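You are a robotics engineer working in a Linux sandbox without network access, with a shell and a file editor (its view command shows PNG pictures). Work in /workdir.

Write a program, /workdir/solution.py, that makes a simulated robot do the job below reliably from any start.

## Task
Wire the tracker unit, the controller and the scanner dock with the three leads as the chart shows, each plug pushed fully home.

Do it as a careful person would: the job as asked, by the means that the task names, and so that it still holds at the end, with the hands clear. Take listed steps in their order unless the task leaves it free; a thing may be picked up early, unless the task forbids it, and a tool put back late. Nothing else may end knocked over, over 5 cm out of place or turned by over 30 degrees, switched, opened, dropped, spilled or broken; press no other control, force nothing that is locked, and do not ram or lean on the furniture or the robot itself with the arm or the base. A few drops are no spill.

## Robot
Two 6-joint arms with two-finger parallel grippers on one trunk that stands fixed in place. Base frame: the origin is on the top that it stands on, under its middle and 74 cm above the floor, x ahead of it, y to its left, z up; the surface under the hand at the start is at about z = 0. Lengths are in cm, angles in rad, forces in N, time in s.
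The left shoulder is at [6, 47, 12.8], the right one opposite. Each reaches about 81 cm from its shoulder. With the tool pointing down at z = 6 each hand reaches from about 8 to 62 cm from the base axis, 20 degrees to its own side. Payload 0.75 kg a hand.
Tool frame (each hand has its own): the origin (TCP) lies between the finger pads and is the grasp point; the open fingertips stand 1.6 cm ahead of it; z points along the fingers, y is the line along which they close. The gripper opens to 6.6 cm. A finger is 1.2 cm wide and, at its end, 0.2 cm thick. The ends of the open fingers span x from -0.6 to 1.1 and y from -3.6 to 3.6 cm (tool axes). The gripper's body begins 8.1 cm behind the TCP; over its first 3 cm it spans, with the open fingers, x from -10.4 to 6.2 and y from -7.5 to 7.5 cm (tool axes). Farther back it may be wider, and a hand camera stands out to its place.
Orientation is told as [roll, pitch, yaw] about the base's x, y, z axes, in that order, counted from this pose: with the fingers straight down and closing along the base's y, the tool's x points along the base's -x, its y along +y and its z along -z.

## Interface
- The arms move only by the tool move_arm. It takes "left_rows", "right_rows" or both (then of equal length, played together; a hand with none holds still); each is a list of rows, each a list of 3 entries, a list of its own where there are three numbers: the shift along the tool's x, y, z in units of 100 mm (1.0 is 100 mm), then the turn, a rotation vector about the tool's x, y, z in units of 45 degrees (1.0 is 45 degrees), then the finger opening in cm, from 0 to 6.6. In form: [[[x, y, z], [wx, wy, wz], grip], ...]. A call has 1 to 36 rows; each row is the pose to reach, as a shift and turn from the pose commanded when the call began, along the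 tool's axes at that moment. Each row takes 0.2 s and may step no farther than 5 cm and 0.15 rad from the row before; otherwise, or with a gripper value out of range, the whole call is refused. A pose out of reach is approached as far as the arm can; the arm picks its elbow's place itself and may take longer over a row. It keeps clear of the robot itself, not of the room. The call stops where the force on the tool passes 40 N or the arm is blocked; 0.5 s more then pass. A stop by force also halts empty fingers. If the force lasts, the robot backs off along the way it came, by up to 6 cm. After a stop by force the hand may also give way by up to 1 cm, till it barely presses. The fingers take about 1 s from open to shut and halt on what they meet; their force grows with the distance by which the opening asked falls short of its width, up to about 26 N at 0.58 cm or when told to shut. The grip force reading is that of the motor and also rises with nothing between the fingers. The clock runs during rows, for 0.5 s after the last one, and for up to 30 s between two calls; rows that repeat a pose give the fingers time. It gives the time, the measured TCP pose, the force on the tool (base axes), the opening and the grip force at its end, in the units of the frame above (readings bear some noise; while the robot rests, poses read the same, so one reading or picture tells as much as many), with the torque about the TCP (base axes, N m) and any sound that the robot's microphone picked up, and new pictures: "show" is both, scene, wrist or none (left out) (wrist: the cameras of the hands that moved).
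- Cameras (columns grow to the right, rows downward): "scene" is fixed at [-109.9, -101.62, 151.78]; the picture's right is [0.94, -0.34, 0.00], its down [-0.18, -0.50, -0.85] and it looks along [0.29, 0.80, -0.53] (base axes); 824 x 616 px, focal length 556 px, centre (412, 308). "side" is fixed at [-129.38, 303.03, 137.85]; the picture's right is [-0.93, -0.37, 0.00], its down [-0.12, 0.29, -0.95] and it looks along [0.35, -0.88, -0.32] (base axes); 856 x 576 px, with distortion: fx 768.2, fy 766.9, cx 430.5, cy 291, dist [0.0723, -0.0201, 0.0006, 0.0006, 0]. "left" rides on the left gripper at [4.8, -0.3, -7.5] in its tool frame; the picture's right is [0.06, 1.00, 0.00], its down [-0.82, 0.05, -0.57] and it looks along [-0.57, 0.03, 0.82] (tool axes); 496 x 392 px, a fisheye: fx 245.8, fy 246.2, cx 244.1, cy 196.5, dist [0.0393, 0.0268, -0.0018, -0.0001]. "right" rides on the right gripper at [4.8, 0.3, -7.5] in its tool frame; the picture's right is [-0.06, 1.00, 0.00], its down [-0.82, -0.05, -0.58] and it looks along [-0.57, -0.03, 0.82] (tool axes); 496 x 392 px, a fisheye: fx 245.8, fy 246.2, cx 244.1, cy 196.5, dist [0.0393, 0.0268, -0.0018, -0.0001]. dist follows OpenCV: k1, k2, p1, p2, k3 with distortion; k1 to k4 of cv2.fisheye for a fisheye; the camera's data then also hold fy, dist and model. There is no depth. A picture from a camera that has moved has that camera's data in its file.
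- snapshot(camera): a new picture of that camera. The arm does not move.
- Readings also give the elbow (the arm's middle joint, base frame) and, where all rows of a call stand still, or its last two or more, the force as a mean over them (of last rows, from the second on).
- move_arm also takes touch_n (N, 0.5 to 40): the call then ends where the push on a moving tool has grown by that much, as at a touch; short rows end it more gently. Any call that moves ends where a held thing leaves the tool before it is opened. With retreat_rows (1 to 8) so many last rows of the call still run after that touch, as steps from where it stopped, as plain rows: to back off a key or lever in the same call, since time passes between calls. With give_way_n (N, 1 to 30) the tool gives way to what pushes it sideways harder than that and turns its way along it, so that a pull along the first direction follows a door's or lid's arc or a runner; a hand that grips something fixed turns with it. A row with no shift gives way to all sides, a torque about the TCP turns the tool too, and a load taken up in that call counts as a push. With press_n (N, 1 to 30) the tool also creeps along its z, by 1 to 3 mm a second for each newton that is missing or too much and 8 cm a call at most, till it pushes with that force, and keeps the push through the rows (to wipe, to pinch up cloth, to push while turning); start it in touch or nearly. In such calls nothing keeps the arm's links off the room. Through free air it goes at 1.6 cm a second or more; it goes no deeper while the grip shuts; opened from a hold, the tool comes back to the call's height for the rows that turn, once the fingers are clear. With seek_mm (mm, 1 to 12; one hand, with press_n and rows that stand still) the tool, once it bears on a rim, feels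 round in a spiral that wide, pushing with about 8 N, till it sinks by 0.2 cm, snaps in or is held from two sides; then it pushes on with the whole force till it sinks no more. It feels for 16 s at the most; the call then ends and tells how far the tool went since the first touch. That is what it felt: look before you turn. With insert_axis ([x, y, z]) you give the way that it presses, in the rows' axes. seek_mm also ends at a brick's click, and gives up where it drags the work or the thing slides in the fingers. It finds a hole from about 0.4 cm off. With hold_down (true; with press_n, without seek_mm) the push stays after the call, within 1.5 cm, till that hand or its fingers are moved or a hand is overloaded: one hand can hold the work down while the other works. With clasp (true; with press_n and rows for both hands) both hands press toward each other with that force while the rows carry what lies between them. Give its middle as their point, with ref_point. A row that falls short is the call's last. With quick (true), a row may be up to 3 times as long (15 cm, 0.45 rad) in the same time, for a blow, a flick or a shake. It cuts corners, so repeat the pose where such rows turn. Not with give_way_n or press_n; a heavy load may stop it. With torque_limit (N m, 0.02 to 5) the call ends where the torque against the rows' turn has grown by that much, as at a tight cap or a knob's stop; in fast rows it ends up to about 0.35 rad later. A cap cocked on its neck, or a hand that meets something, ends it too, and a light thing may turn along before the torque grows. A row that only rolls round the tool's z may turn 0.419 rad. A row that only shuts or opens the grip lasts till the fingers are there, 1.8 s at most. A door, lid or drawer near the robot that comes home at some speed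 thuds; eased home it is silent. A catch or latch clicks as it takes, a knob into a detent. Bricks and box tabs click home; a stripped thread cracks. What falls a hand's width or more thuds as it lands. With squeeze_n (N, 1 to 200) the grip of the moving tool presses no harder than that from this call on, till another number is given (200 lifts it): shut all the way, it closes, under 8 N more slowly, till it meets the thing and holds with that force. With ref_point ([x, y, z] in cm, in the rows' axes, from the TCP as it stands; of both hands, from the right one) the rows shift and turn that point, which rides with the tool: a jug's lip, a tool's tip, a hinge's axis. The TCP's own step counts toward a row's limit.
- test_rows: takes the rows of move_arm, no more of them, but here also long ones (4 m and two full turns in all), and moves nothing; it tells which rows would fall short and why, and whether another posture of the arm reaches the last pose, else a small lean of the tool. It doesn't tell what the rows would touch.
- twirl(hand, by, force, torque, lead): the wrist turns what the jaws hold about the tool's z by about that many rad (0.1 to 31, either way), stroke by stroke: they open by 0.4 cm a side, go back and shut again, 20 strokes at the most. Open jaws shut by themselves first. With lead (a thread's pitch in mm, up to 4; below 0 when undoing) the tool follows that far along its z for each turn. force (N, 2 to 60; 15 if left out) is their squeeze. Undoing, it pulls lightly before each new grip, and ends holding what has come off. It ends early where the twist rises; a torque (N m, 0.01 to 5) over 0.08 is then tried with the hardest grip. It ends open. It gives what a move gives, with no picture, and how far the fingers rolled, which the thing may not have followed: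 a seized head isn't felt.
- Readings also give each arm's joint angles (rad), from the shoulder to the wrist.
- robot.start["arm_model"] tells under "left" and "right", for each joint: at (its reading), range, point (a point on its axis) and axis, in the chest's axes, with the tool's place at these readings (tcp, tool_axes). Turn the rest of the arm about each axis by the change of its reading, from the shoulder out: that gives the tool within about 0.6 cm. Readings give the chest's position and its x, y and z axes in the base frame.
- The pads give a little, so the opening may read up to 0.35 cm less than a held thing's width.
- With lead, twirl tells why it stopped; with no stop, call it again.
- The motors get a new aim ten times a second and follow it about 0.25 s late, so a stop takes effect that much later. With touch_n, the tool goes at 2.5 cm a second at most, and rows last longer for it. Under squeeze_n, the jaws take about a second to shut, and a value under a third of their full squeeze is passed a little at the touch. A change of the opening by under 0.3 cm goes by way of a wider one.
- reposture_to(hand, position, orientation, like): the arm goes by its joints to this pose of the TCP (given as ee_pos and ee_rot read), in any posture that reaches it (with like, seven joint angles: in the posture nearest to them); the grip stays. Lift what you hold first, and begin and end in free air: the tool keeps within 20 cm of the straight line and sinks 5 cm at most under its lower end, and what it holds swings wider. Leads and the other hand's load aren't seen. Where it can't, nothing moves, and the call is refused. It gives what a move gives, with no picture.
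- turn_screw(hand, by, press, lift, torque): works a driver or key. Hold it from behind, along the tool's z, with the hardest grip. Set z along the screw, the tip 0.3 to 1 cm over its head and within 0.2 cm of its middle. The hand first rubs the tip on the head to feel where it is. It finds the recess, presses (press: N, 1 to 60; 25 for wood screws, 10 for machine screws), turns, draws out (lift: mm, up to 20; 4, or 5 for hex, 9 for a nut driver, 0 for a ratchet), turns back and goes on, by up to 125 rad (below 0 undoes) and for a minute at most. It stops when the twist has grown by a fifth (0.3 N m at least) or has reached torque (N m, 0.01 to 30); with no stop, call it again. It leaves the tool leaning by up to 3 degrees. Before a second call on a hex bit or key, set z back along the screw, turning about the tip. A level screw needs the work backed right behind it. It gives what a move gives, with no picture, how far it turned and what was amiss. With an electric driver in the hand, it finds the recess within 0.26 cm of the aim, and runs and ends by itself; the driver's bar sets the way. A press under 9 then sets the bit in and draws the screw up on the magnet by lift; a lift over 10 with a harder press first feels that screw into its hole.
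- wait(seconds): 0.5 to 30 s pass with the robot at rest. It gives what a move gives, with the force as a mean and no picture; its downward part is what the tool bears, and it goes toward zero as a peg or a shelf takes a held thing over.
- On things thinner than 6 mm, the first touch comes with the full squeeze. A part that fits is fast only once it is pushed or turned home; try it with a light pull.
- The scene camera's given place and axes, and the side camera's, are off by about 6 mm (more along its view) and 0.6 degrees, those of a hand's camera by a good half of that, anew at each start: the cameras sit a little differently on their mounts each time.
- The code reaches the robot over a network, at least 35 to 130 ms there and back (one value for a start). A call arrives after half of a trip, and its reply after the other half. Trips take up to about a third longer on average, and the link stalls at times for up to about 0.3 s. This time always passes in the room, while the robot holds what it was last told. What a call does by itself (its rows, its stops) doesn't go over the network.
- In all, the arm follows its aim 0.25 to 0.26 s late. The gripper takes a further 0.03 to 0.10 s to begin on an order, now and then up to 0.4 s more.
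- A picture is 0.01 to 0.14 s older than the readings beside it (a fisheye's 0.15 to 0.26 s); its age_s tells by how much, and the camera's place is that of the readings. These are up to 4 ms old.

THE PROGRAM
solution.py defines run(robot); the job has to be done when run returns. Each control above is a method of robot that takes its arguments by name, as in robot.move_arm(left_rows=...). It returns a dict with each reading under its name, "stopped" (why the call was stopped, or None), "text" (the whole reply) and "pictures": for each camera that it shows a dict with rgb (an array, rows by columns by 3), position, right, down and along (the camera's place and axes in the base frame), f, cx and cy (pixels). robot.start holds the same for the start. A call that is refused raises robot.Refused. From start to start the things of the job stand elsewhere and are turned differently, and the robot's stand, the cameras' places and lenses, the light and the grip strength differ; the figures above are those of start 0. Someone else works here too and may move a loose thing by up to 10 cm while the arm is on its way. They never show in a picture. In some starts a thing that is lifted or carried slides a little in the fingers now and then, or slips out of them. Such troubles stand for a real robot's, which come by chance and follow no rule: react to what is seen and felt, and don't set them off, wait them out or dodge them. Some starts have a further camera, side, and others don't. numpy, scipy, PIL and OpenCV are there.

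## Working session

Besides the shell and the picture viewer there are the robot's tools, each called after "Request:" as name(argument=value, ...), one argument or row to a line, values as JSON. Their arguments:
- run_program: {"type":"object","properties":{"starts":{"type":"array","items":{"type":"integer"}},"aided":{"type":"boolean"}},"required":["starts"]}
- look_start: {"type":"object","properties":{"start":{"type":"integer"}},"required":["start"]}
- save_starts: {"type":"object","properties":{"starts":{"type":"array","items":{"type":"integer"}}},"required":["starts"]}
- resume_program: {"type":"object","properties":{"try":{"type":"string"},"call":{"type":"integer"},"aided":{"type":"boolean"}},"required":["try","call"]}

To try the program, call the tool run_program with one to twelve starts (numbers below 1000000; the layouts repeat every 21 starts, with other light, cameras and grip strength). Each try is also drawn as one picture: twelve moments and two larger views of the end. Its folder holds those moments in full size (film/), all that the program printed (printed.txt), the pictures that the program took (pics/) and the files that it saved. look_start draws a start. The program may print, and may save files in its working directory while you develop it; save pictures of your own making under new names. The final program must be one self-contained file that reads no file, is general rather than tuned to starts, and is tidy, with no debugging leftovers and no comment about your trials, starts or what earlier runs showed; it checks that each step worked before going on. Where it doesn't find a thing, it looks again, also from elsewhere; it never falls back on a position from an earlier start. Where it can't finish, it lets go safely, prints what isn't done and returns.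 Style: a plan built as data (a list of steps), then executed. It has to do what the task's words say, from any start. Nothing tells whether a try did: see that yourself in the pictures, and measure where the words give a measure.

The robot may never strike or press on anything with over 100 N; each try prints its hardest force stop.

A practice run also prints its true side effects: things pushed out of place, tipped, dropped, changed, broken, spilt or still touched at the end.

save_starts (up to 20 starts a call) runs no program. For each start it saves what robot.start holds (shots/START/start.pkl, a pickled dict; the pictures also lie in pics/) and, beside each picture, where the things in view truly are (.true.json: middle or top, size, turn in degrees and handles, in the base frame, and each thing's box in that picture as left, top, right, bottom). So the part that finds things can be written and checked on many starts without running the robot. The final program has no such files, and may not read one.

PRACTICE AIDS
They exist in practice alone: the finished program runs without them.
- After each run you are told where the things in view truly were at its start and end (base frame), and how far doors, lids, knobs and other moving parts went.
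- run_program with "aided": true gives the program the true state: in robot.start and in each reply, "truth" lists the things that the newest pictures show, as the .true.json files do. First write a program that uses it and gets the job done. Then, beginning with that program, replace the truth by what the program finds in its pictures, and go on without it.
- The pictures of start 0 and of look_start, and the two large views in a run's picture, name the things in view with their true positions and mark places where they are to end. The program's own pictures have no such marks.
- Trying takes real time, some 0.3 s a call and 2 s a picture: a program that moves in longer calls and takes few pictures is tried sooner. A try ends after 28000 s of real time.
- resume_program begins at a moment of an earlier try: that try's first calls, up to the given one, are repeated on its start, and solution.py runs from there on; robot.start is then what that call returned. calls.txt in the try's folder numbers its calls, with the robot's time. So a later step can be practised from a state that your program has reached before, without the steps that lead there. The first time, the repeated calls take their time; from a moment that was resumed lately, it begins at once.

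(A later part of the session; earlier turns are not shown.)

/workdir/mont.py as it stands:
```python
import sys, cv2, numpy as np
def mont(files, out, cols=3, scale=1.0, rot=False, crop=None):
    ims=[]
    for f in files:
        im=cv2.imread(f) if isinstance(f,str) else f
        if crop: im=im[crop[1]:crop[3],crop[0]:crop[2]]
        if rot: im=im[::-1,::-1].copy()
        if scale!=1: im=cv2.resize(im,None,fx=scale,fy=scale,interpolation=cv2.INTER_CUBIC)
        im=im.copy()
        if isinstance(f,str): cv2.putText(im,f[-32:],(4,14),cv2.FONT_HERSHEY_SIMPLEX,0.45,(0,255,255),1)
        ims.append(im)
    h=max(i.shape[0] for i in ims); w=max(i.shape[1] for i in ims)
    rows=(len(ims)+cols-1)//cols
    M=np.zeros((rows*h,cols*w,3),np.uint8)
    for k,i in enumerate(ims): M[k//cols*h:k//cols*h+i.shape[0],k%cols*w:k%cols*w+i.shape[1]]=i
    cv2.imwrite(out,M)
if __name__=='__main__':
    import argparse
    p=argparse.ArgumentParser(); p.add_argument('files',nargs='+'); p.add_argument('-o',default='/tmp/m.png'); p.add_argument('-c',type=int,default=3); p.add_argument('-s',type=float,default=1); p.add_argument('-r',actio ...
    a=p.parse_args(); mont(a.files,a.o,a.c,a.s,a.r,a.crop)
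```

View /tmp/a.png

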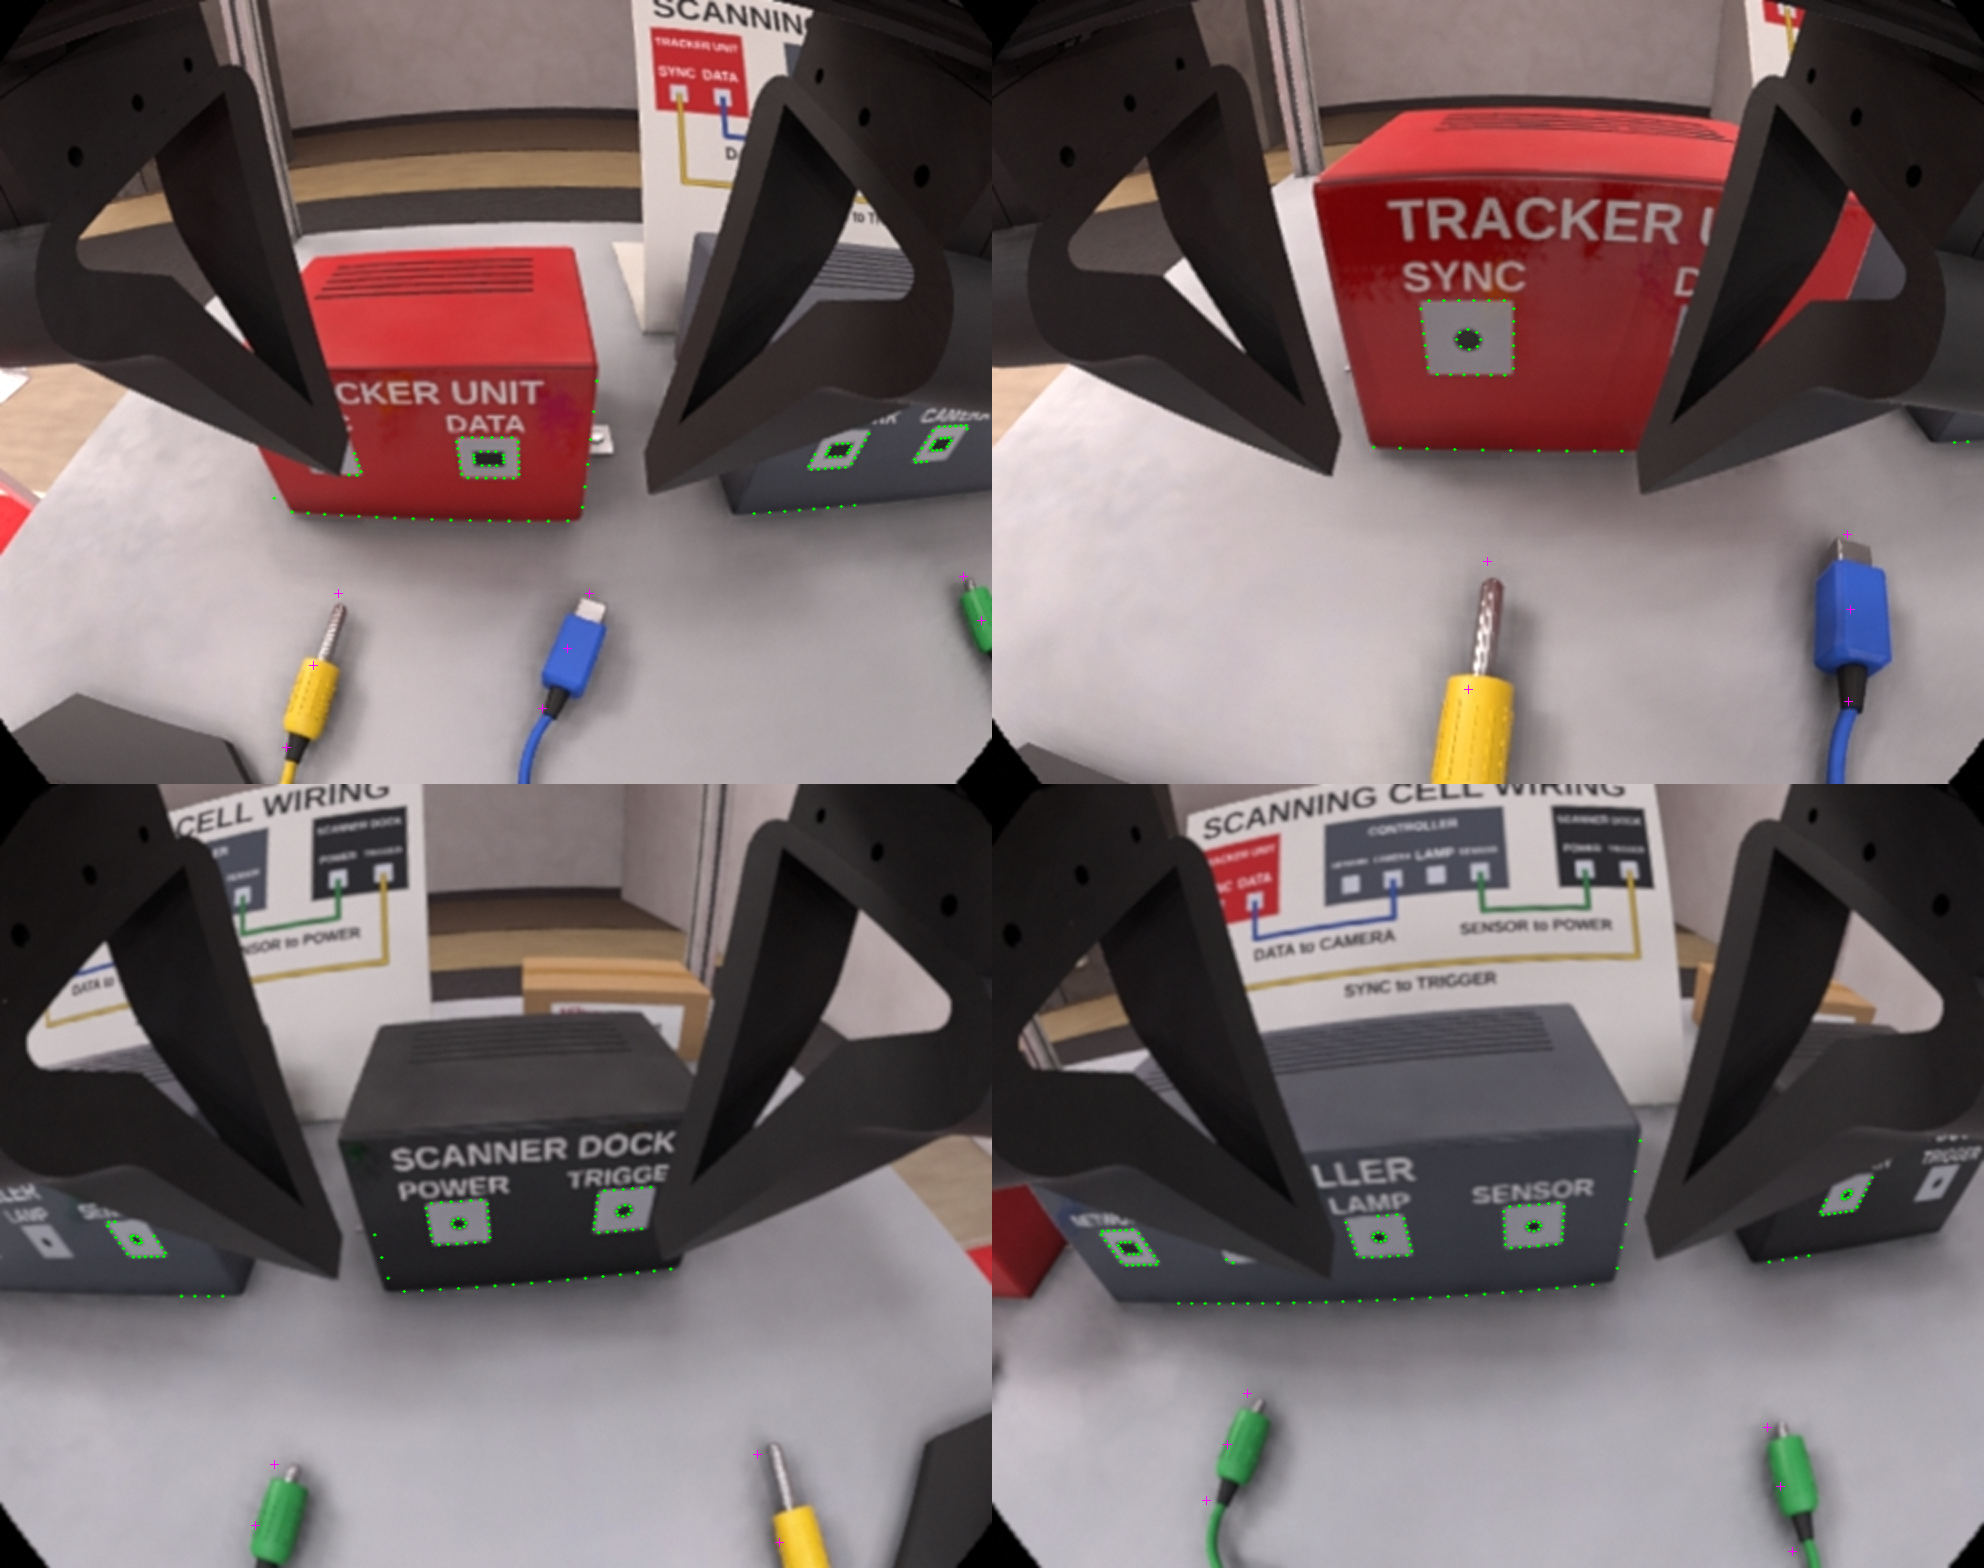

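```bash
cd /workdir; cat > solution.py <<'E'
import numpy as np, pickle
from scipy.spatial.transform import Rotation as Rot
np.set_printoptions(precision=2,suppress=True,linewidth=200)
R0=np.diag([-1.,1,-1])
def rpy(r,p,y): return Rot.from_euler('xyz',[r,p,y]).as_matrix()@R0
def run(robot):
    log=[]; cmd={h:(np.array(robot.start[h+'_ee_pos']),rpy(*robot.start[h+'_ee_rot'])) for h in ('left','right')}
    def play(h,poses,g=6.6,tag='',**kw):
        p0,Rc=cmd[h]
        rows=[[list(Rc.T@(np.array(p)-p0)/10),list(Rot.from_matrix(Rc.T@R).as_rotvec()/(np.pi/4)),g] for p,R in poses]
        r=robot.move_arm(**{h+'_rows':rows},**kw); cmd[h]=(np.array(poses[-1][0],float),poses[-1][1])
        print(tag,h,cmd[h][0],'err',np.array(r[h+'_ee_pos'])-cmd[h][0],np.degrees(Rot.from_matrix(rpy(*r[h+'_ee_rot'])@cmd[h][1].T).as_rotvec()),r[h+'_ft_force'],r[h+'_joint angles'],r['stopped'])
        log.append((h,tag,cmd[h],r)); return r
    def go(h,p,R,g=6.6,**kw):
        p0,Rc=cmd[h]; d=np.array(p)-p0; w=Rot.from_matrix(R@Rc.T).as_rotvec()
        n=int(max(np.linalg.norm(d)/3,np.linalg.norm(w)/0.12))+1
        return play(h,[(p0+d*k/n,Rot.from_rotvec(w*k/n).as_matrix()@Rc) for k in list(range(1,n+1))+[n]],g,**kw)
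    go('right',[22,-35,25],rpy(0,0,0))
    for h,s in (('left',1),('right',-1)):
        go(h,[15,24*s,20],rpy(0,0,0))
        go(h,[12,24*s,6],rpy(0,0.2,0))
        for g in (6.6,4,1.6,0):
            go(h,[12,24*s,6],rpy(0,0.2,0),g); play(h,[cmd[h]]*3,g,show='wrist',tag='fing')
    h='left'; R=rpy(0,-.25,0)
    for P in ([24,8,5],[24,36,5]):
        P=np.array(P,float); go(h,P+[-2,0,4],R,2); go(h,P,R,2)
        for ax in range(3):
            for k in (1,2,3,4,3,2,1,0,-1,0):
                go(h,P+np.eye(3)[ax]*0.2*k,R,2,tag='step')
        for k in range(3):
            go(h,P+np.random.RandomState(k).randn(3),R,2)
            D=[(P+np.array([1,1,1])*a*(-1)**i*0.7,Rot.from_rotvec(np.array([1,-1,1])*a*(-1)**i*.02).as_matrix()@R) for i,a in enumerate([1,.8,.6,.45,.3,.2,.1,0,0])]
            play(h,D,2,tag='dither')
        go(h,P+[-2,0,4],R,2)
    pickle.dump((robot.start,log),open('log.pkl','wb'))
E
```

```text
(no output)
```

Request:
run_program(
  starts=[1],
)

```text
start 1: the program ran to its end; ended at 121 s after 99 calls; force stops 0; side effects: none; picture: runs/004_start1/film.png
truly, at the start (base frame, cm): blue lead middle [8.7, 20.9, 0.3]; blue plug middle [21.1, 28.8, 0.8], turned -112.0 degrees; blue plug middle [12.1, 6.6, 0.8], turned -112.0 degrees; green lead middle [10.3, -3.4, 0.9]; green plug middle [20.0, 7.9, 0.8], turned -98.0 degrees; green plug middle [16.7, -14.9, 0.8], turned -98.0 degrees; yellow lead middle [1.5, 3.4, 0.3]; yellow plug middle [19.5, 39.4, 0.8], turned -94.0 degrees; yellow plug middle [14.6, -34.5, 0.8], turned -94.0 degrees; wiring chart middle [55.5, 0.5, 13.3], turned -91.0 degrees; lead carton middle [59.0, -37.0, 3.5], turned -96.0 degrees
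truly, at the end (base frame, cm): blue lead middle [8.7, 20.9, 0.3]; blue plug middle [21.1, 28.8, 0.8], turned -112.0 degrees; blue plug middle [12.1, 6.6, 0.8], turned -112.0 degrees; green lead middle [10.3, -3.4, 0.9]; green plug middle [20.0, 7.9, 0.8], turned -98.0 degrees; green plug middle [16.7, -14.9, 0.8], turned -98.0 degrees; yellow lead middle [1.5, 3.4, 0.3]; yellow plug middle [19.5, 39.4, 0.8], turned -94.0 degrees; yellow plug middle [14.6, -34.5, 0.8], turned -94.0 degrees
] [-0.22 -0.    0.06] [-0.3, -1.1, -1.7] [0.702, -0.415, 0.0, 2.648, -0.236, 0.73, 0.862] None
step left [24.  36.   5.2] err [-0.16  0.06 -0.2 ] [ 0.    0.23 -0.11] [-1.0, -1.9, -2.0] [0.698, -0.422, 0.0, 2.646, -0.232, 0.74, 0.853] None
step left [24.  36.   5.4] err [-0.13  0.06 -0.28] [0.06 0.34 0.01] [-0.5, -0.2, -3.0] [0.698, -0.424, 0.0, 2.641, -0.23, 0.75, 0.853] None
step left [24.  36.   5.6] err [-0.14  0.1  -0.32] [0.11 0.34 0.14] [0.0, 1.1, -3.0] [0.698, -0.429, 0.0, 2.639, -0.23, 0.757, 0.853] None
step left [24.  36.   5.8] err [-0.2   0.13 -0.4 ] [0.11 0.34 0.26] [0.3, -0.1, -3.0] [0.698, -0.435, 0.0, 2.637, -0.229, 0.766, 0.853] None
step left [24.  36.   5.6] err [-0.1   0.05 -0.13] [-0.11  0.11  0.14] [-0.8, -0.6, -1.3] [0.698, -0.435, 0.0, 2.637, -0.229, 0.761, 0.853] None
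step left [24.  36.   5.4] err [ 0.01 -0.11  0.07] [-0.5  -0.17  0.1 ] [-1.7, 0.2, 1.0] [0.698, -0.435, 0.0, 2.637, -0.229, 0.752, 0.853] None
step left [24.  36.   5.2] err [ 0.08 -0.17  0.22] [-0.61 -0.4  -0.04] [-0.2, -0.5, 0.4] [0.698, -0.429, 0.0, 2.637, -0.229, 0.744, 0.853] None
step left [24. 36.  5.] err [ 0.18 -0.23  0.21] [-0.67 -0.46 -0.06] [1.3, -0.2, 1.6] [0.698, -0.421, 0.0, 2.639, -0.234, 0.731, 0.859] None
step left [24.  36.   4.8] err [ 0.23 -0.26  0.24] [-0.78 -0.46 -0.09] [0.4, 0.4, 3.2] [0.698, -0.414, 0.0, 2.641, -0.237, 0.721, 0.862] None
step left [24. 36.  5.] err [ 0.13 -0.16  0.01] [-0.39 -0.17  0.01] [1.0, -0.5, -0.9] [0.698, -0.414, 0.0, 2.642, -0.236, 0.73, 0.86] None
 left [25.76 36.4   5.98] err [-0.17 -0.02 -0.08] [-0.39 -0.   -0.1 ] [-2.7, 0.3, -1.3] [0.621, -0.405, 0.0, 2.597, -0.204, 0.752, 0.756] None
dither left [24. 36.  5.] err [ 0.11 -0.22  0.18] [-0.78 -0.29 -0.09] [0.1, 0.3, 0.1] [0.696, -0.421, 0.0, 2.641, -0.229, 0.731, 0.852] None
 left [25.62 35.39  4.47] err [-0.29 -0.02 -0.08] [-0.5   0.23 -0.01] [-2.7, 1.5, -0.4] [0.668, -0.344, 0.0, 2.613, -0.229, 0.686, 0.834] None
dither left [24. 36.  5.] err [ 0.16 -0.16  0.06] [-0.55 -0.29  0.14] [1.7, 0.1, 0.6] [0.696, -0.415, 0.0, 2.641, -0.234, 0.728, 0.859] None
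 left [23.58 35.94  2.86] err [ 0.21 -0.22  0.37] [-0.77 -0.46  0.2 ] [1.1, 1.0, 2.4] [0.717, -0.365, 0.0, 2.684, -0.272, 0.635, 0.925] None
dither left [24. 36.  5.] err [-0.05  0.06 -0.11] [-0.39 -0.17  0.19] [-2.4, 0.9, -0.4] [0.696, -0.421, 0.0, 2.651, -0.237, 0.724, 0.862] None
 left [22. 36.  9.] err [-0.06  0.22 -0.37] [-0.    0.23  0.23] [0.4, 0.5, -3.0] [0.773, -0.581, 0.0, 2.606, -0.211, 0.951, 0.885] None
```

```bash
cd /workdir; sed -n 22,70p runs/004_start1/printed.txt | sed 's/left//; s/ None//; s/0.0, //'; python3 mont.py -r -c 4 -o /tmp/a.png $(ls runs/004_start1/pics/*.png | grep -v 000_)
```

```text
  [22.  8.  9.] err [0.27 0.21 0.  ] [ 0.28 -0.29  0.19] [-0.4, 4.3, -0.9] [1.29, 0.246, 1.742, -0.276, 1.103, 1.408]
  [24.  8.  5.] err [-0.01 -0.31  0.39] [-0.44 -0.46  0.17] [0.6, -0.4, 2.5] [1.253, 0.321, 1.763, -0.291, 0.99, 1.408]
step  [24.2  8.   5. ] err [-0.06 -0.21  0.23] [-0.17 -0.34  0.07] [-0.7, 1.2, 1.1] [1.248, 0.325, 1.763, -0.291, 0.99, 1.401]
step  [24.4  8.   5. ] err [-0.09 -0.15  0.23] [-0.11 -0.34 -0.03] [-1.8, 0.6, 0.8] [1.244, 0.325, 1.763, -0.291, 0.99, 1.396]
step  [24.6  8.   5. ] err [-0.15 -0.07  0.22] [ 0.   -0.34  0.  ] [-1.2, 1.9, 0.4] [1.241, 0.325, 1.763, -0.291, 0.99, 1.393]
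step  [24.8  8.   5. ] err [-0.18 -0.01  0.09] [ 0.28 -0.34 -0.04] [-0.9, 4.2, -0.4] [1.237, 0.328, 1.761, -0.291, 0.991, 1.388]
step  [24.6  8.   5. ] err [ 0.02 -0.02  0.1 ] [ 0.17 -0.34 -0.07] [-1.2, 1.2, 0.8] [1.236, 0.328, 1.759, -0.291, 0.991, 1.388]
step  [24.4  8.   5. ] err [ 0.22 -0.04  0.09] [ 0.17 -0.34 -0.07] [0.9, -2.4, 2.0] [1.237, 0.328, 1.759, -0.291, 0.99, 1.388]
step  [24.2  8.   5. ] err [ 0.36 -0.05  0.09] [ 0.11 -0.4   0.14] [1.3, -2.3, 0.0] [1.237, 0.328, 1.759, -0.291, 0.99, 1.393]
step  [24.  8.  5.] err [ 0.37  0.02 -0.04] [ 0.28 -0.29  0.19] [1.1, -3.2, 0.7] [1.241, 0.328, 1.765, -0.291, 0.99, 1.396]
step  [23.8  8.   5. ] err [ 0.38  0.   -0.11] [ 0.28 -0.29  0.19] [2.5, -2.7, 0.3] [1.246, 0.33, 1.768, -0.291, 0.99, 1.403]
step  [24.  8.  5.] err [ 0.18  0.01 -0.11] [ 0.28 -0.29  0.19] [0.3, 0.1, 0.0] [1.246, 0.328, 1.768, -0.291, 0.988, 1.403]
step  [24.   8.2  5. ] err [ 0.13 -0.14 -0.18] [ 0.39 -0.29  0.21] [1.3, -3.4, -0.3] [1.246, 0.328, 1.77, -0.291, 0.988, 1.403]
step  [24.   8.4  5. ] err [ 0.09 -0.21 -0.34] [ 0.5  -0.17  0.13] [1.7, -3.7, -0.7] [1.246, 0.328, 1.777, -0.291, 0.983, 1.403]
step  [24.   8.6  5. ] err [-0.01 -0.15 -0.48] [ 0.78 -0.12  0.08] [1.6, -5.0, -0.1] [1.246, 0.325, 1.787, -0.291, 0.981, 1.403]
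step  [24.   8.8  5. ] err [-0.05 -0.16 -0.52] [ 0.78 -0.12 -0.03] [1.1, -4.6, -1.8] [1.246, 0.321, 1.796, -0.293, 0.976, 1.403]
step  [24.   8.6  5. ] err [-0.04  0.09 -0.51] [ 0.83 -0.12 -0.02] [-0.5, -1.1, -1.7] [1.246, 0.319, 1.796, -0.293, 0.979, 1.403]
step  [24.   8.4  5. ] err [-0.05  0.28 -0.44] [ 0.83 -0.12 -0.02] [-1.6, 2.1, -1.2] [1.246, 0.319, 1.794, -0.293, 0.981, 1.403]
step  [24.   8.2  5. ] err [ 0.06  0.24 -0.2 ] [ 0.55 -0.17  0.14] [-0.7, 3.2, -0.9] [1.246, 0.319, 1.785, -0.293, 0.984, 1.403]
step  [24.  8.  5.] err [ 0.12  0.25 -0.03] [ 0.28 -0.29  0.19] [-0.4, 5.3, -0.1] [1.246, 0.319, 1.778, -0.293, 0.984, 1.403]
step  [24.   7.8  5. ] err [0.2  0.27 0.02] [ 0.28 -0.34  0.19] [-1.3, 4.8, 0.5] [1.246, 0.325, 1.77, -0.293, 0.99, 1.403]
step  [24.  8.  5.] err [0.2  0.06 0.03] [ 0.28 -0.34  0.19] [-1.3, 1.9, -0.2] [1.246, 0.325, 1.77, -0.293, 0.99, 1.403]
step  [24.   8.   5.2] err [ 0.2   0.08 -0.17] [ 0.28 -0.34  0.19] [0.9, 1.0, -0.7] [1.246, 0.325, 1.77, -0.293, 0.991, 1.403]
step  [24.   8.   5.4] err [ 0.15  0.21 -0.36] [ 0.67 -0.29  0.29] [-0.4, 1.3, -0.4] [1.246, 0.325, 1.768, -0.291, 0.998, 1.401]
step  [24.   8.   5.6] err [ 0.09  0.35 -0.55] [ 1.05 -0.17  0.44] [-0.3, 0.1, -1.3] [1.246, 0.325, 1.768, -0.291, 1.007, 1.401]
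step  [24.   8.   5.8] err [ 0.08  0.39 -0.72] [ 1.28 -0.06  0.33] [-0.3, 0.6, -1.7] [1.246, 0.325, 1.768, -0.29, 1.009, 1.398]
step  [24.   8.   5.6] err [ 0.12  0.35 -0.51] [ 1.17 -0.06  0.3 ] [-0.4, 1.0, -1.4] [1.246, 0.325, 1.766, -0.29, 1.009, 1.398]
step  [24.   8.   5.4] err [ 0.12  0.2  -0.27] [ 0.78 -0.17  0.2 ] [0.5, -0.6, -0.7] [1.246, 0.325, 1.766, -0.29, 1.002, 1.398]
step  [24.   8.   5.2] err [ 0.16  0.02 -0.08] [ 0.28 -0.29  0.07] [0.3, -0.7, -0.5] [1.246, 0.325, 1.766, -0.29, 0.993, 1.398]
step  [24.  8.  5.] err [ 0.17 -0.01  0.12] [ 0.22 -0.29  0.06] [0.5, -0.1] [1.246, 0.325, 0.0, 1.766, -0.29, 0.991, 1.398]
step  [24.   8.   4.8] err [ 0.21 -0.11  0.32] [-0.11 -0.4  -0.03] [0.4, 1.5] [1.246, 0.325, 0.0, 1.766, -0.291, 0.986, 1.4]
step  [24.  8.  5.] err [ 0.2  -0.07  0.11] [ 0.  -0.4  0. ] [0.2, -1.4, 0.5] [1.246, 0.325, 1.768, -0.291, 0.988, 1.4]
  [25.76  8.4   5.98] err [ 0.02  0.31 -0.53] [ 1.   -0.06  0.14] [-0.7, 2.3, -1.3] [1.204, 0.323, 1.756, -0.284, 1.007, 1.351]
dither  [24.  8.  5.] err [ 0.08 -0.09  0.08] [ 0.   -0.29  0.11] [-0.7, 1.1, 0.4] [1.248, 0.325, 1.768, -0.29, 0.988, 1.401]
  [25.62  7.39  4.47] err [-0.05  0.22  0.05] [ 0.28 -0.17  0.07] [-1.5, 4.9, -0.3] [1.216, 0.358, 1.735, -0.286, 0.984, 1.368]
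dither  [24.  8.  5.] err [ 0.15 -0.05 -0.46] [ 0.78 -0.17 -0.09] [2.4, -5.3, -0.9] [1.248, 0.339, 1.765, -0.291, 0.99, 1.398]
  [23.58  7.94  2.86] err [ 0.4  -0.16  0.47] [-0.39 -0.46  0.01] [0.9, 2.3] [1.253, 0.353, 0.0, 1.791, -0.304, 0.932, 1.428]
dither  [24.  8.  5.] err [ 0.    0.25 -0.4 ] [ 0.89 -0.06  0.06] [-1.3, 1.8, -2.0] [1.248, 0.332, 1.775, -0.291, 0.99, 1.401]
  [22.  8.  9.] err [ 0.22  0.48 -0.79] [ 1.55 -0.06 -0.  ] [-0.2, 0.1, -2.5] [1.29, 0.26, 1.749, -0.279, 1.103, 1.407]
  [22. 36.  9.] err [-0.05 -0.26  0.26] [-0.5  -0.4  -0.01] [0.9, -3.2, 1.1] [0.796, -0.59, 2.59, -0.215, 0.965, 0.902]
  [24. 36.  5.] err [ 0.03 -0.36  0.4 ] [-0.78 -0.46  0.03] [0.3, -1.1, 2.4] [0.709, -0.429, 2.637, -0.232, 0.742, 0.866]
step  [24.2 36.   5. ] err [-0.06 -0.22  0.22] [-0.61 -0.29 -0.04] [-1.8, -0.1, 1.1] [0.7, -0.421, 2.637, -0.232, 0.735, 0.859]
step  [24.4 36.   5. ] err [-0.13 -0.1   0.11] [-0.39 -0.17 -0.1 ] [-2.2, 1.1] [0.691, -0.415, 0.0, 2.637, -0.232, 0.731, 0.848]
step  [24.6 36.   5. ] err [-0.26 -0.01 -0.07] [-0.17  0.06 -0.04] [-2.9, 0.4, -0.2] [0.684, -0.405, 2.637, -0.232, 0.726, 0.841]
step  [24.8 36.   5. ] err [-0.32  0.   -0.11] [-0.17  0.06 -0.04] [-2.8, 0.8, -0.1] [0.679, -0.4, 2.635, -0.23, 0.723, 0.836]
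step  [24.6 36.   5. ] err [-0.11 -0.02 -0.1 ] [-0.17  0.06 -0.04] [-0.4, 0.9, -0.9] [0.679, -0.4, 2.634, -0.23, 0.723, 0.836]
step  [24.4 36.   5. ] err [ 0.08 -0.01 -0.06] [-0.22  0.11  0.06] [2.3, 0.2, -1.3] [0.679, -0.401, 2.634, -0.23, 0.726, 0.84]
step  [24.2 36.   5. ] err [ 0.2  -0.18  0.08] [-0.5  -0.17  0.16] [1.8, -1.8, -0.5] [0.688, -0.407, 2.634, -0.232, 0.728, 0.85]
step  [24. 36.  5.] err [ 0.23 -0.16  0.09] [-0.5  -0.29  0.16] [2.8, -0.5, 0.4] [0.695, -0.414, 2.637, -0.234, 0.731, 0.857]
```

View /tmp/a.png

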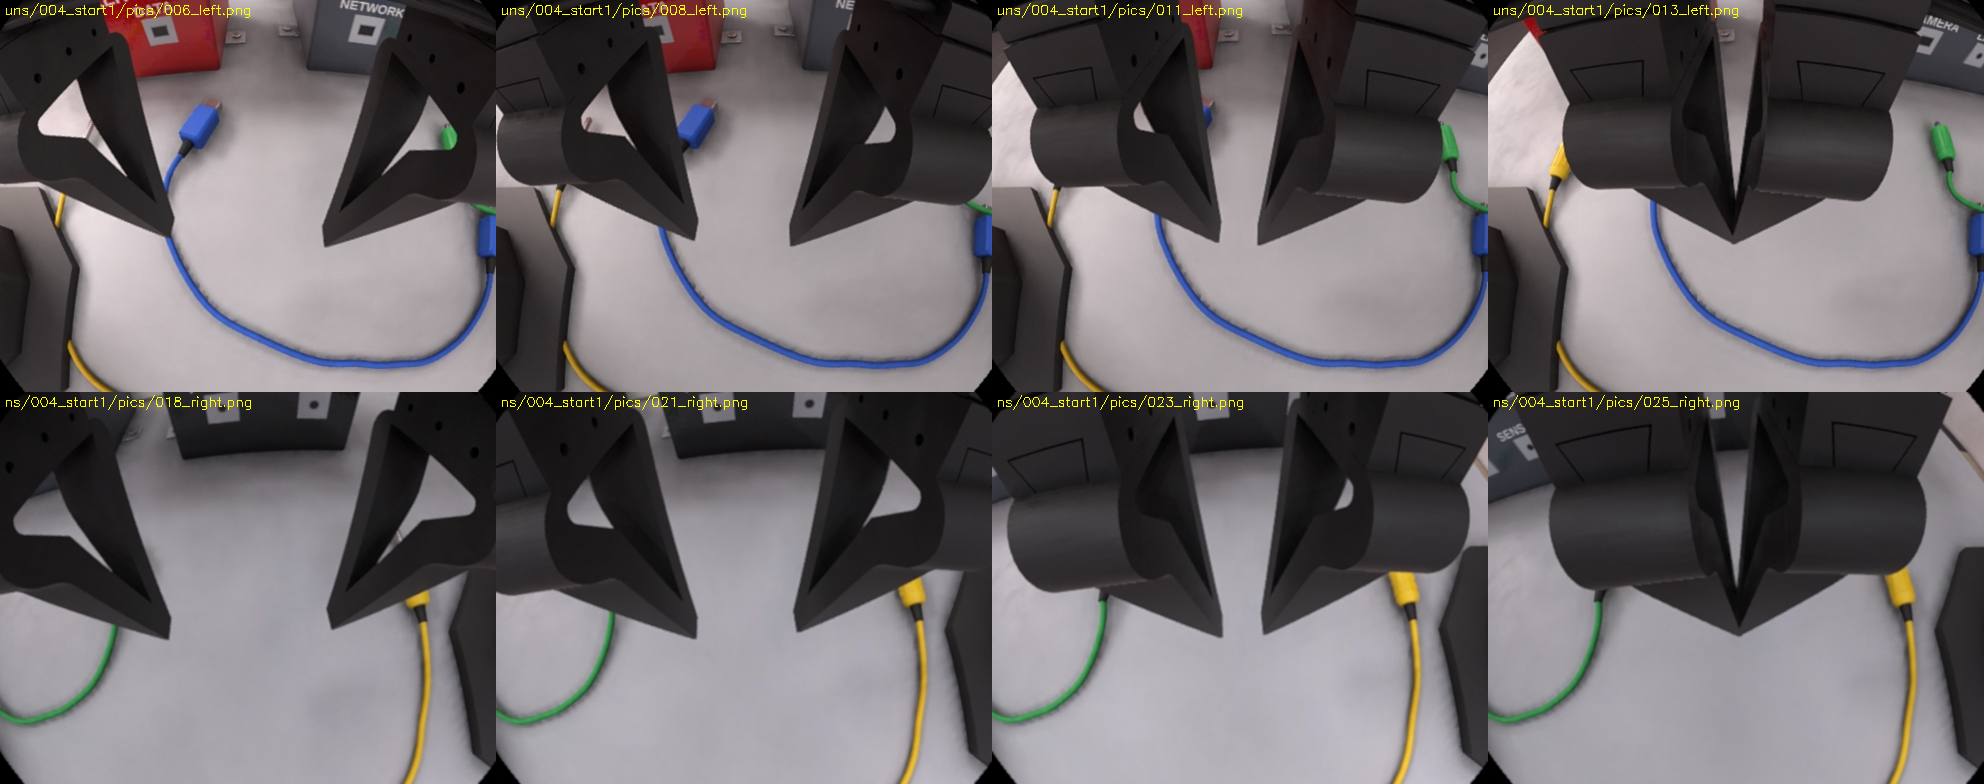

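```bash
cd /workdir; cat > t4.py <<'E'
import pickle,numpy as np
from scipy.spatial.transform import Rotation as Rot
np.set_printoptions(precision=1,suppress=True,linewidth=200)
R0=np.diag([-1.,1,-1])
def rpy(r,p,y): return Rot.from_euler('xyz',[r,p,y]).as_matrix()@R0
st,log=pickle.load(open('runs/004_start1/log.pkl','rb'))
def fk(m,q):
    R=np.eye(3); t=np.zeros(3); A=[];P=[]
    for j in (0,1,3,4,5,6):
        a=R@np.array(m['axis'][j]); a/=np.linalg.norm(a); p=R@np.array(m['point'][j])+t; A.append(a);P.append(p)
        Q=Rot.from_rotvec(a*(q[j]-m['at'][j])).as_matrix(); R=Q@R; t=Q@(t-p)+p
    tcp=R@m['tcp']+t; A=np.array(A)
    return tcp+[0,0,12.8],R@np.array(m['tool_axes']).T,np.r_[np.cross(A,tcp-np.array(P)).T,A.T]
E=[];qp=None
for h,tag,cmd,r in log:
    q=np.array(r[h+'_joint angles']); p,R,J=fk(st['arm_model'][h],q); pr=np.array(r[h+'_ee_pos']); Rr=rpy(*r[h+'_ee_rot'])
    e=np.linalg.solve(J,np.r_[cmd[0]-pr,Rot.from_matrix(cmd[1]@Rr.T).as_rotvec()])
    tau=J.T@np.r_[np.array(r[h+'_ft_force'])/100,r[h+'_moment']]
    if tag in('',) or len(E)%3==0: print(h[0],tag[:4],(p-pr)*10,e*1000,None if qp is None else ((q-qp)[[0,1,3,4,5,6]]*1000).round(0),tau*10)
    qp=q; E.append(e)
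E=np.array(E)*1000; print(np.percentile(E[22:],[3,97],axis=0))
E
python3 t4.py
```

```text
r  [ 0.1 -0.1 -0.4] [ 5.4  5.7  2.2 -2.3  2.5  3.2] None [ 1.5 -0.5 -8.3  2.1 -4.6  1. ]
l  [ 0.3  0.1 -0.3] [ 2.2 -3.7  2.7  5.6  3.2  3.6] [ 557.  168.   47.   -8. -206.  555.] [ -1.7  -2.6 -15.   -1.8  -7.   -0.7]
l  [ 0.3  0.2 -0.2] [-3.2  7.1  5.1 10.3  5.2 -8.5] [ -30.  188.  334.  209. -447. -145.] [ 1.  -2.6 -4.4  1.7 -0.2  0.3]
l  [ 0.2 -0.2  0.1] [-3.6  7.5  3.9 10.1  6.1 -8.7] [0. 0. 0. 2. 0. 0.] [ 0.2 -4.7 -7.4  0.9 -0.8  0. ]
l  [ 0.1 -0.5  0.1] [-2.1  7.1  3.   9.7  7.6 -4.9] [ 0.  0.  0.  0. -3. -2.] [ 1.8 -3.6 -4.7  1.5 -0.2  0.1]
l fing [-0.1  0.1 -0.2] [-2.3  7.1  2.3  9.6  8.4 -4.9] [0. 0. 2. 0. 0. 0.] [ 1.9 -6.1 -9.7  2.5 -1.2  0.1]
l  [-0.1  0.4  0.1] [-2.4  1.6  2.8 10.9  6.4 -5.9] [ 0.  4.  0. -2.  3. -2.] [ 0.3 -1.2  1.  -0.   2.4  0.5]
l  [-0.1  0.3  0.2] [-2.3  1.7  2.3 10.9  6.8 -5.6] [0. 0. 0. 0. 0. 0.] [-1.3 -3.1 -2.2 -0.3  0.6  0.4]
r  [-0.3  0.  -0.3] [-4.  12.5 -5.9  6.   3.2 -6.5] [  37. -209. -328. -207.  447.  158.] [ 1.6 -1.3  0.1  0.9  1.4 -0.8]
r  [ 0.3 -0.1  0.4] [-4.2 12.8  1.6 10.7  6.6 -3.2] [ -37.  197.  328.  209. -447. -159.] [ 2.7 -3.9 -5.5  2.4  0.1  0.1]
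r  [0.4 0.1 0.4] [-4.3 11.3  1.  10.5  8.6 -2.9] [ 0.  2.  0.  0. -2. -2.] [ 0.5 -2.8 -4.8  0.9 -0.4  0.4]
r  [ 0.2 -0.2  0.2] [-2.4 11.1 -0.1  5.5  9.2 -2.2] [ 0.  0.  0.  3. -1.  0.] [ 1.  -4.6 -5.6  1.   0.3 -0.1]
r  [-0.1 -0.1 -0.1] [-1.4  5.  -1.4  5.8  4.6 -2. ] [0. 5. 0. 0. 3. 0.] [-2.6 -2.2  0.5 -1.3  0.6  0.3]
r fing [-0.1  0.2  0.4] [-1.   4.9 -1.3  5.8  4.5 -1.7] [ 0.  0. -2.  0.  2.  0.] [ 0.5  1.3  2.3  0.6 -0.2  0.1]
r  [-0.4 -0.4 -0.1] [-1.6  5.2 -1.6  9.6  4.9 -2.3] [ 0.  0.  2. -3.  0.  0.] [-0.4  2.8  3.6 -0.8  0.1 -0.4]
l  [-0.2 -0.1 -0.4] [ 4.8  1.1 -2.5  6.5 -2.  -0.6] [ 126.  417. -632. -482.   80.  366.] [-4.5  5.3 15.8 -0.3  8.3 -0.8]
l  [-0.2  0.2 -0.5] [ -5.1   2.3   9.7   6.2  -4.8 -10.3] [ -37.   75.   21.  -15. -113.    0.] [ -2.2 -10.6  -8.4  -1.   -0.6   0.5]
l step [ 0.1  0.5 -0.6] [-5.6  2.1  4.3  5.7 -4.5 -7. ] [-4.  0.  0.  0.  0. -5.] [ 5.5 -2.9  1.4  2.6  1.5  0.5]
l step [ 0.4 -0.2  0.5] [-2.7  0.1  2.4  7.3 -4.5 -4.1] [-1.  0. -2.  0.  0.  0.] [ 2.2 -1.6  3.7  1.2  3.4  0. ]
l step [0.3 0.2 0.3] [ 5.6 -6.   7.   6.6 -4.1  0.1] [4. 0. 6. 0. 0. 3.] [  1.7  -4.8 -12.7  -1.   -6.   -0.3]
l step [0.3 0.1 0.3] [ -1.5 -11.5  10.3   7.7  -5.8  -7.9] [0. 0. 2. 0. 0. 0.] [  0.5  -1.4 -11.4  -0.6  -6.7   0.5]
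l step [ 0.1  0.  -0.2] [ -5.4 -19.4  10.    7.1  -4.8  -7.6] [ 0. -4.  9. -2. -5.  0.] [  3.6   4.1 -11.2   0.7  -8.9   0.3]
l step [ 0.  -0.2  0.4] [ 0.4 -2.6 -4.4  6.9 -2.7 -5.1] [ 0.  0. -9.  0.  3.  0.] [-2.8  6.3 13.6  0.7  6.4 -0.2]
l step [-0.1  0.4 -0.4] [ 1.6 -2.1  3.3  7.9 -5.2 -4.5] [0. 0. 0. 0. 0. 0.] [ 1.7  2.3  7.8  1.6  3.9 -0. ]
l step [ 0.4  0.1 -0.3] [  0.5 -10.9  -4.8  10.2  -3.8 -11.8] [0. 0. 0. 0. 9. 0.] [ 0.4  5.1  3.6  1.4 -0.1  0.7]
l step [ 0.3 -0.1 -0.5] [ 0.8 -7.4  0.6  7.6 -6.6 -4.9] [ 0.  0.  0.  0. -7.  0.] [-0.9  2.8 -0.2 -0.4 -0.9 -0.1]
l step [ 0.1 -0.1 -0.3] [ 1.2  2.1  7.7  6.  -5.9  0.2] [ 0.  0.  0. -1. -5.  2.] [-0.9 -5.6 -2.3 -0.6  1.2  0.1]
l  [-0.1  0.2 -0.4] [-0.4 -9.6 -5.4  8.4 -2.5 -6.5] [-42.  -2. -12.   7.  19. -49.] [-2.2  7.  11.4  1.1  4.6  0.4]
l dith [ 0.2  0.4 -0.5] [-1.2 -1.6  4.7  5.5 -2.9 -5.3] [ 44.   2.  12.  -6. -19.  50.] [ 0.6 -1.2  2.7  0.7  1.9  0.2]
l  [ 0.2  0.3 -0.2] [-1.5  4.9 -6.6  5.1 -3.  -4.7] [-32.  33. -33.   4.  -4. -33.] [-4.   5.8 18.6  0.8 10.5  0.2]
l  [-0.2 -0.  -0.2] [ 5.3  4.6  9.4  5.3 -4.4  3.4] [  5.  14.  26. -13. -58.  30.] [-3.2 -9.8 -6.9 -2.6 -0.2 -0.4]
l  [ 0.1 -0.  -0.2] [  4.4 -14.1  -8.7   9.   -2.7   1.3] [ 42. -72. -26.  12. 113.   6.] [ 0.8 10.   7.1  1.  -0.1 -0.1]
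l  [-0.1 -0.1 -0.2] [-12.6   7.3   4.    1.1  -2.5 -12.8] [-494. -850.  841.   64. -138. -505.] [  3.8  -3.5 -13.    1.5  -6.7   0.3]
l  [-0.1  0.  -0.1] [-9.3 11.9  6.3 -5.6 -4.4 -5.8] [ -87.  161.   47.  -17. -223.  -36.] [ 1.  -5.2 -9.7  0.6 -2.2  0.5]
l step [ 0.1 -0.3  0.2] [-5.2  9.7 -3.1 -3.9 -0.2 -1. ] [ -9.   6.   0.   0.  -4. -11.] [ 1.7 -0.8  3.6  2.   2.8  0.6]
l step [ 0.  -0.3  0.2] [-1.5  0.8 -4.7 -2.8  5.   0.1] [ 0.  0. -1.  0.  0.  0.] [-1.1  1.8  4.9 -0.2  1.3  0. ]
l step [ 0.2 -0.2  0.3] [ 4.7 -2.3  4.3 -3.6  8.   2.7] [ 7. -7.  3. -2.  3.  7.] [ -2.1  -2.4 -10.1  -2.2  -4.2  -0.1]
l step [-0.3  0.  -0.3] [-8.4  0.   1.  -1.6  4.7 -6.7] [-2.  0.  0.  2.  0. -7.] [ 3.8 -2.3 -8.5  1.8 -4.2  0.3]
l step [0.2 0.2 0.1] [-7.6 -4.6  4.2 -1.7  6.2 -6.1] [-11.  -5.   5.   2.  -2. -12.] [  3.8  -1.1 -10.1   1.2  -5.8   0. ]
l step [ 0.1 -0.   0.1] [ 6.9  3.4 -6.5 -3.6 10.7  5.1] [ 8.  5.  0. -3. -4. 12.] [-1.8 -0.5  4.9 -0.8  3.9 -0.3]
l step [-0.4 -0.  -0.4] [-1.3 -0.8 -4.5 -1.7  7.6 -2.8] [ 0. -1.  0.  0.  0. -4.] [ 2.1  2.7  2.4  1.8 -1.1  0.3]
l step [ 0.1 -0.1  0. ] [ 1.4 -6.8 -7.3 -1.1  8.1 -2. ] [ 0. -5. -2.  0.  7.  0.] [-1.7  6.6 10.8 -0.1  2.3 -0.2]
l step [0.1 0.4 0. ] [ 0.4  4.4 -0.9 -5.3  4.6  1. ] [ 0.  0.  0.  0. -9.  0.] [ 0.9 -0.2  3.3  1.7  3.1  0.5]
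l step [ 0.2 -0.   0.1] [ 3.2  4.   5.4 -7.5  7.   8.3] [  0.   7.   2.  -3. -10.   3.] [-1.1 -6.4 -8.6 -1.4 -0.6 -0.1]
l  [ 0.2 -0.1  0. ] [-0.2  6.1 -7.8 -7.   6.4  4.7] [ -77.    9.  -45.   32.   22. -104.] [ 2.3  4.3 12.2  2.2  4.5 -0. ]
l dith [ 0.   0.4 -0.4] [  2.7   5.5   2.4 -10.4   6.2   9.7] [ 75. -16.  44. -25. -21.  96.] [-0.6 -0.8 -0.5 -0.5 -0.4 -0. ]
l  [0.3 0.2 0. ] [ -0.8   8.   -9.2 -13.1   4.7   7.2] [-28.  77. -28.   0. -45. -18.] [-0.7  4.1 13.5  1.9  6.6  0.8]
l  [ 0.3 -0.3  0. ] [ 2.8 10.8  6.4 -8.6 -1.3  5.7] [ 21.  50.  43. -38. -93.  66.] [-3.  -4.8 -6.5 -2.  -0.2  0. ]
l  [-0.1  0.1 -0.2] [ 10.1  -1.9 -11.9  -2.9  12.1   5.2] [  77. -160.  -45.   26.  227.   23.] [-0.6  5.6  9.3 -0.4  1.  -0.6]
[[ -9.  -16.8  -9.8  -8.3  -6.8 -10.7]
 [  7.9  10.3  10.2   9.3  10.7   8.7]]
```

```bash
cd /workdir; python3 - <<'E'
import cv2,numpy as np
from mont import mont
ims=[]
for n in ('006','008','011','013'):
    im=cv2.imread(f'runs/004_start1/pics/{n}_left.png')[::-1,::-1][:270]
    im=(255*(im/255.)**0.6).astype(np.uint8); im=cv2.resize(im,None,fx=2,fy=2,interpolation=cv2.INTER_CUBIC); ims.append(im)
mont(ims,'/tmp/a.png',2)
E
```

```text
(no output)
```

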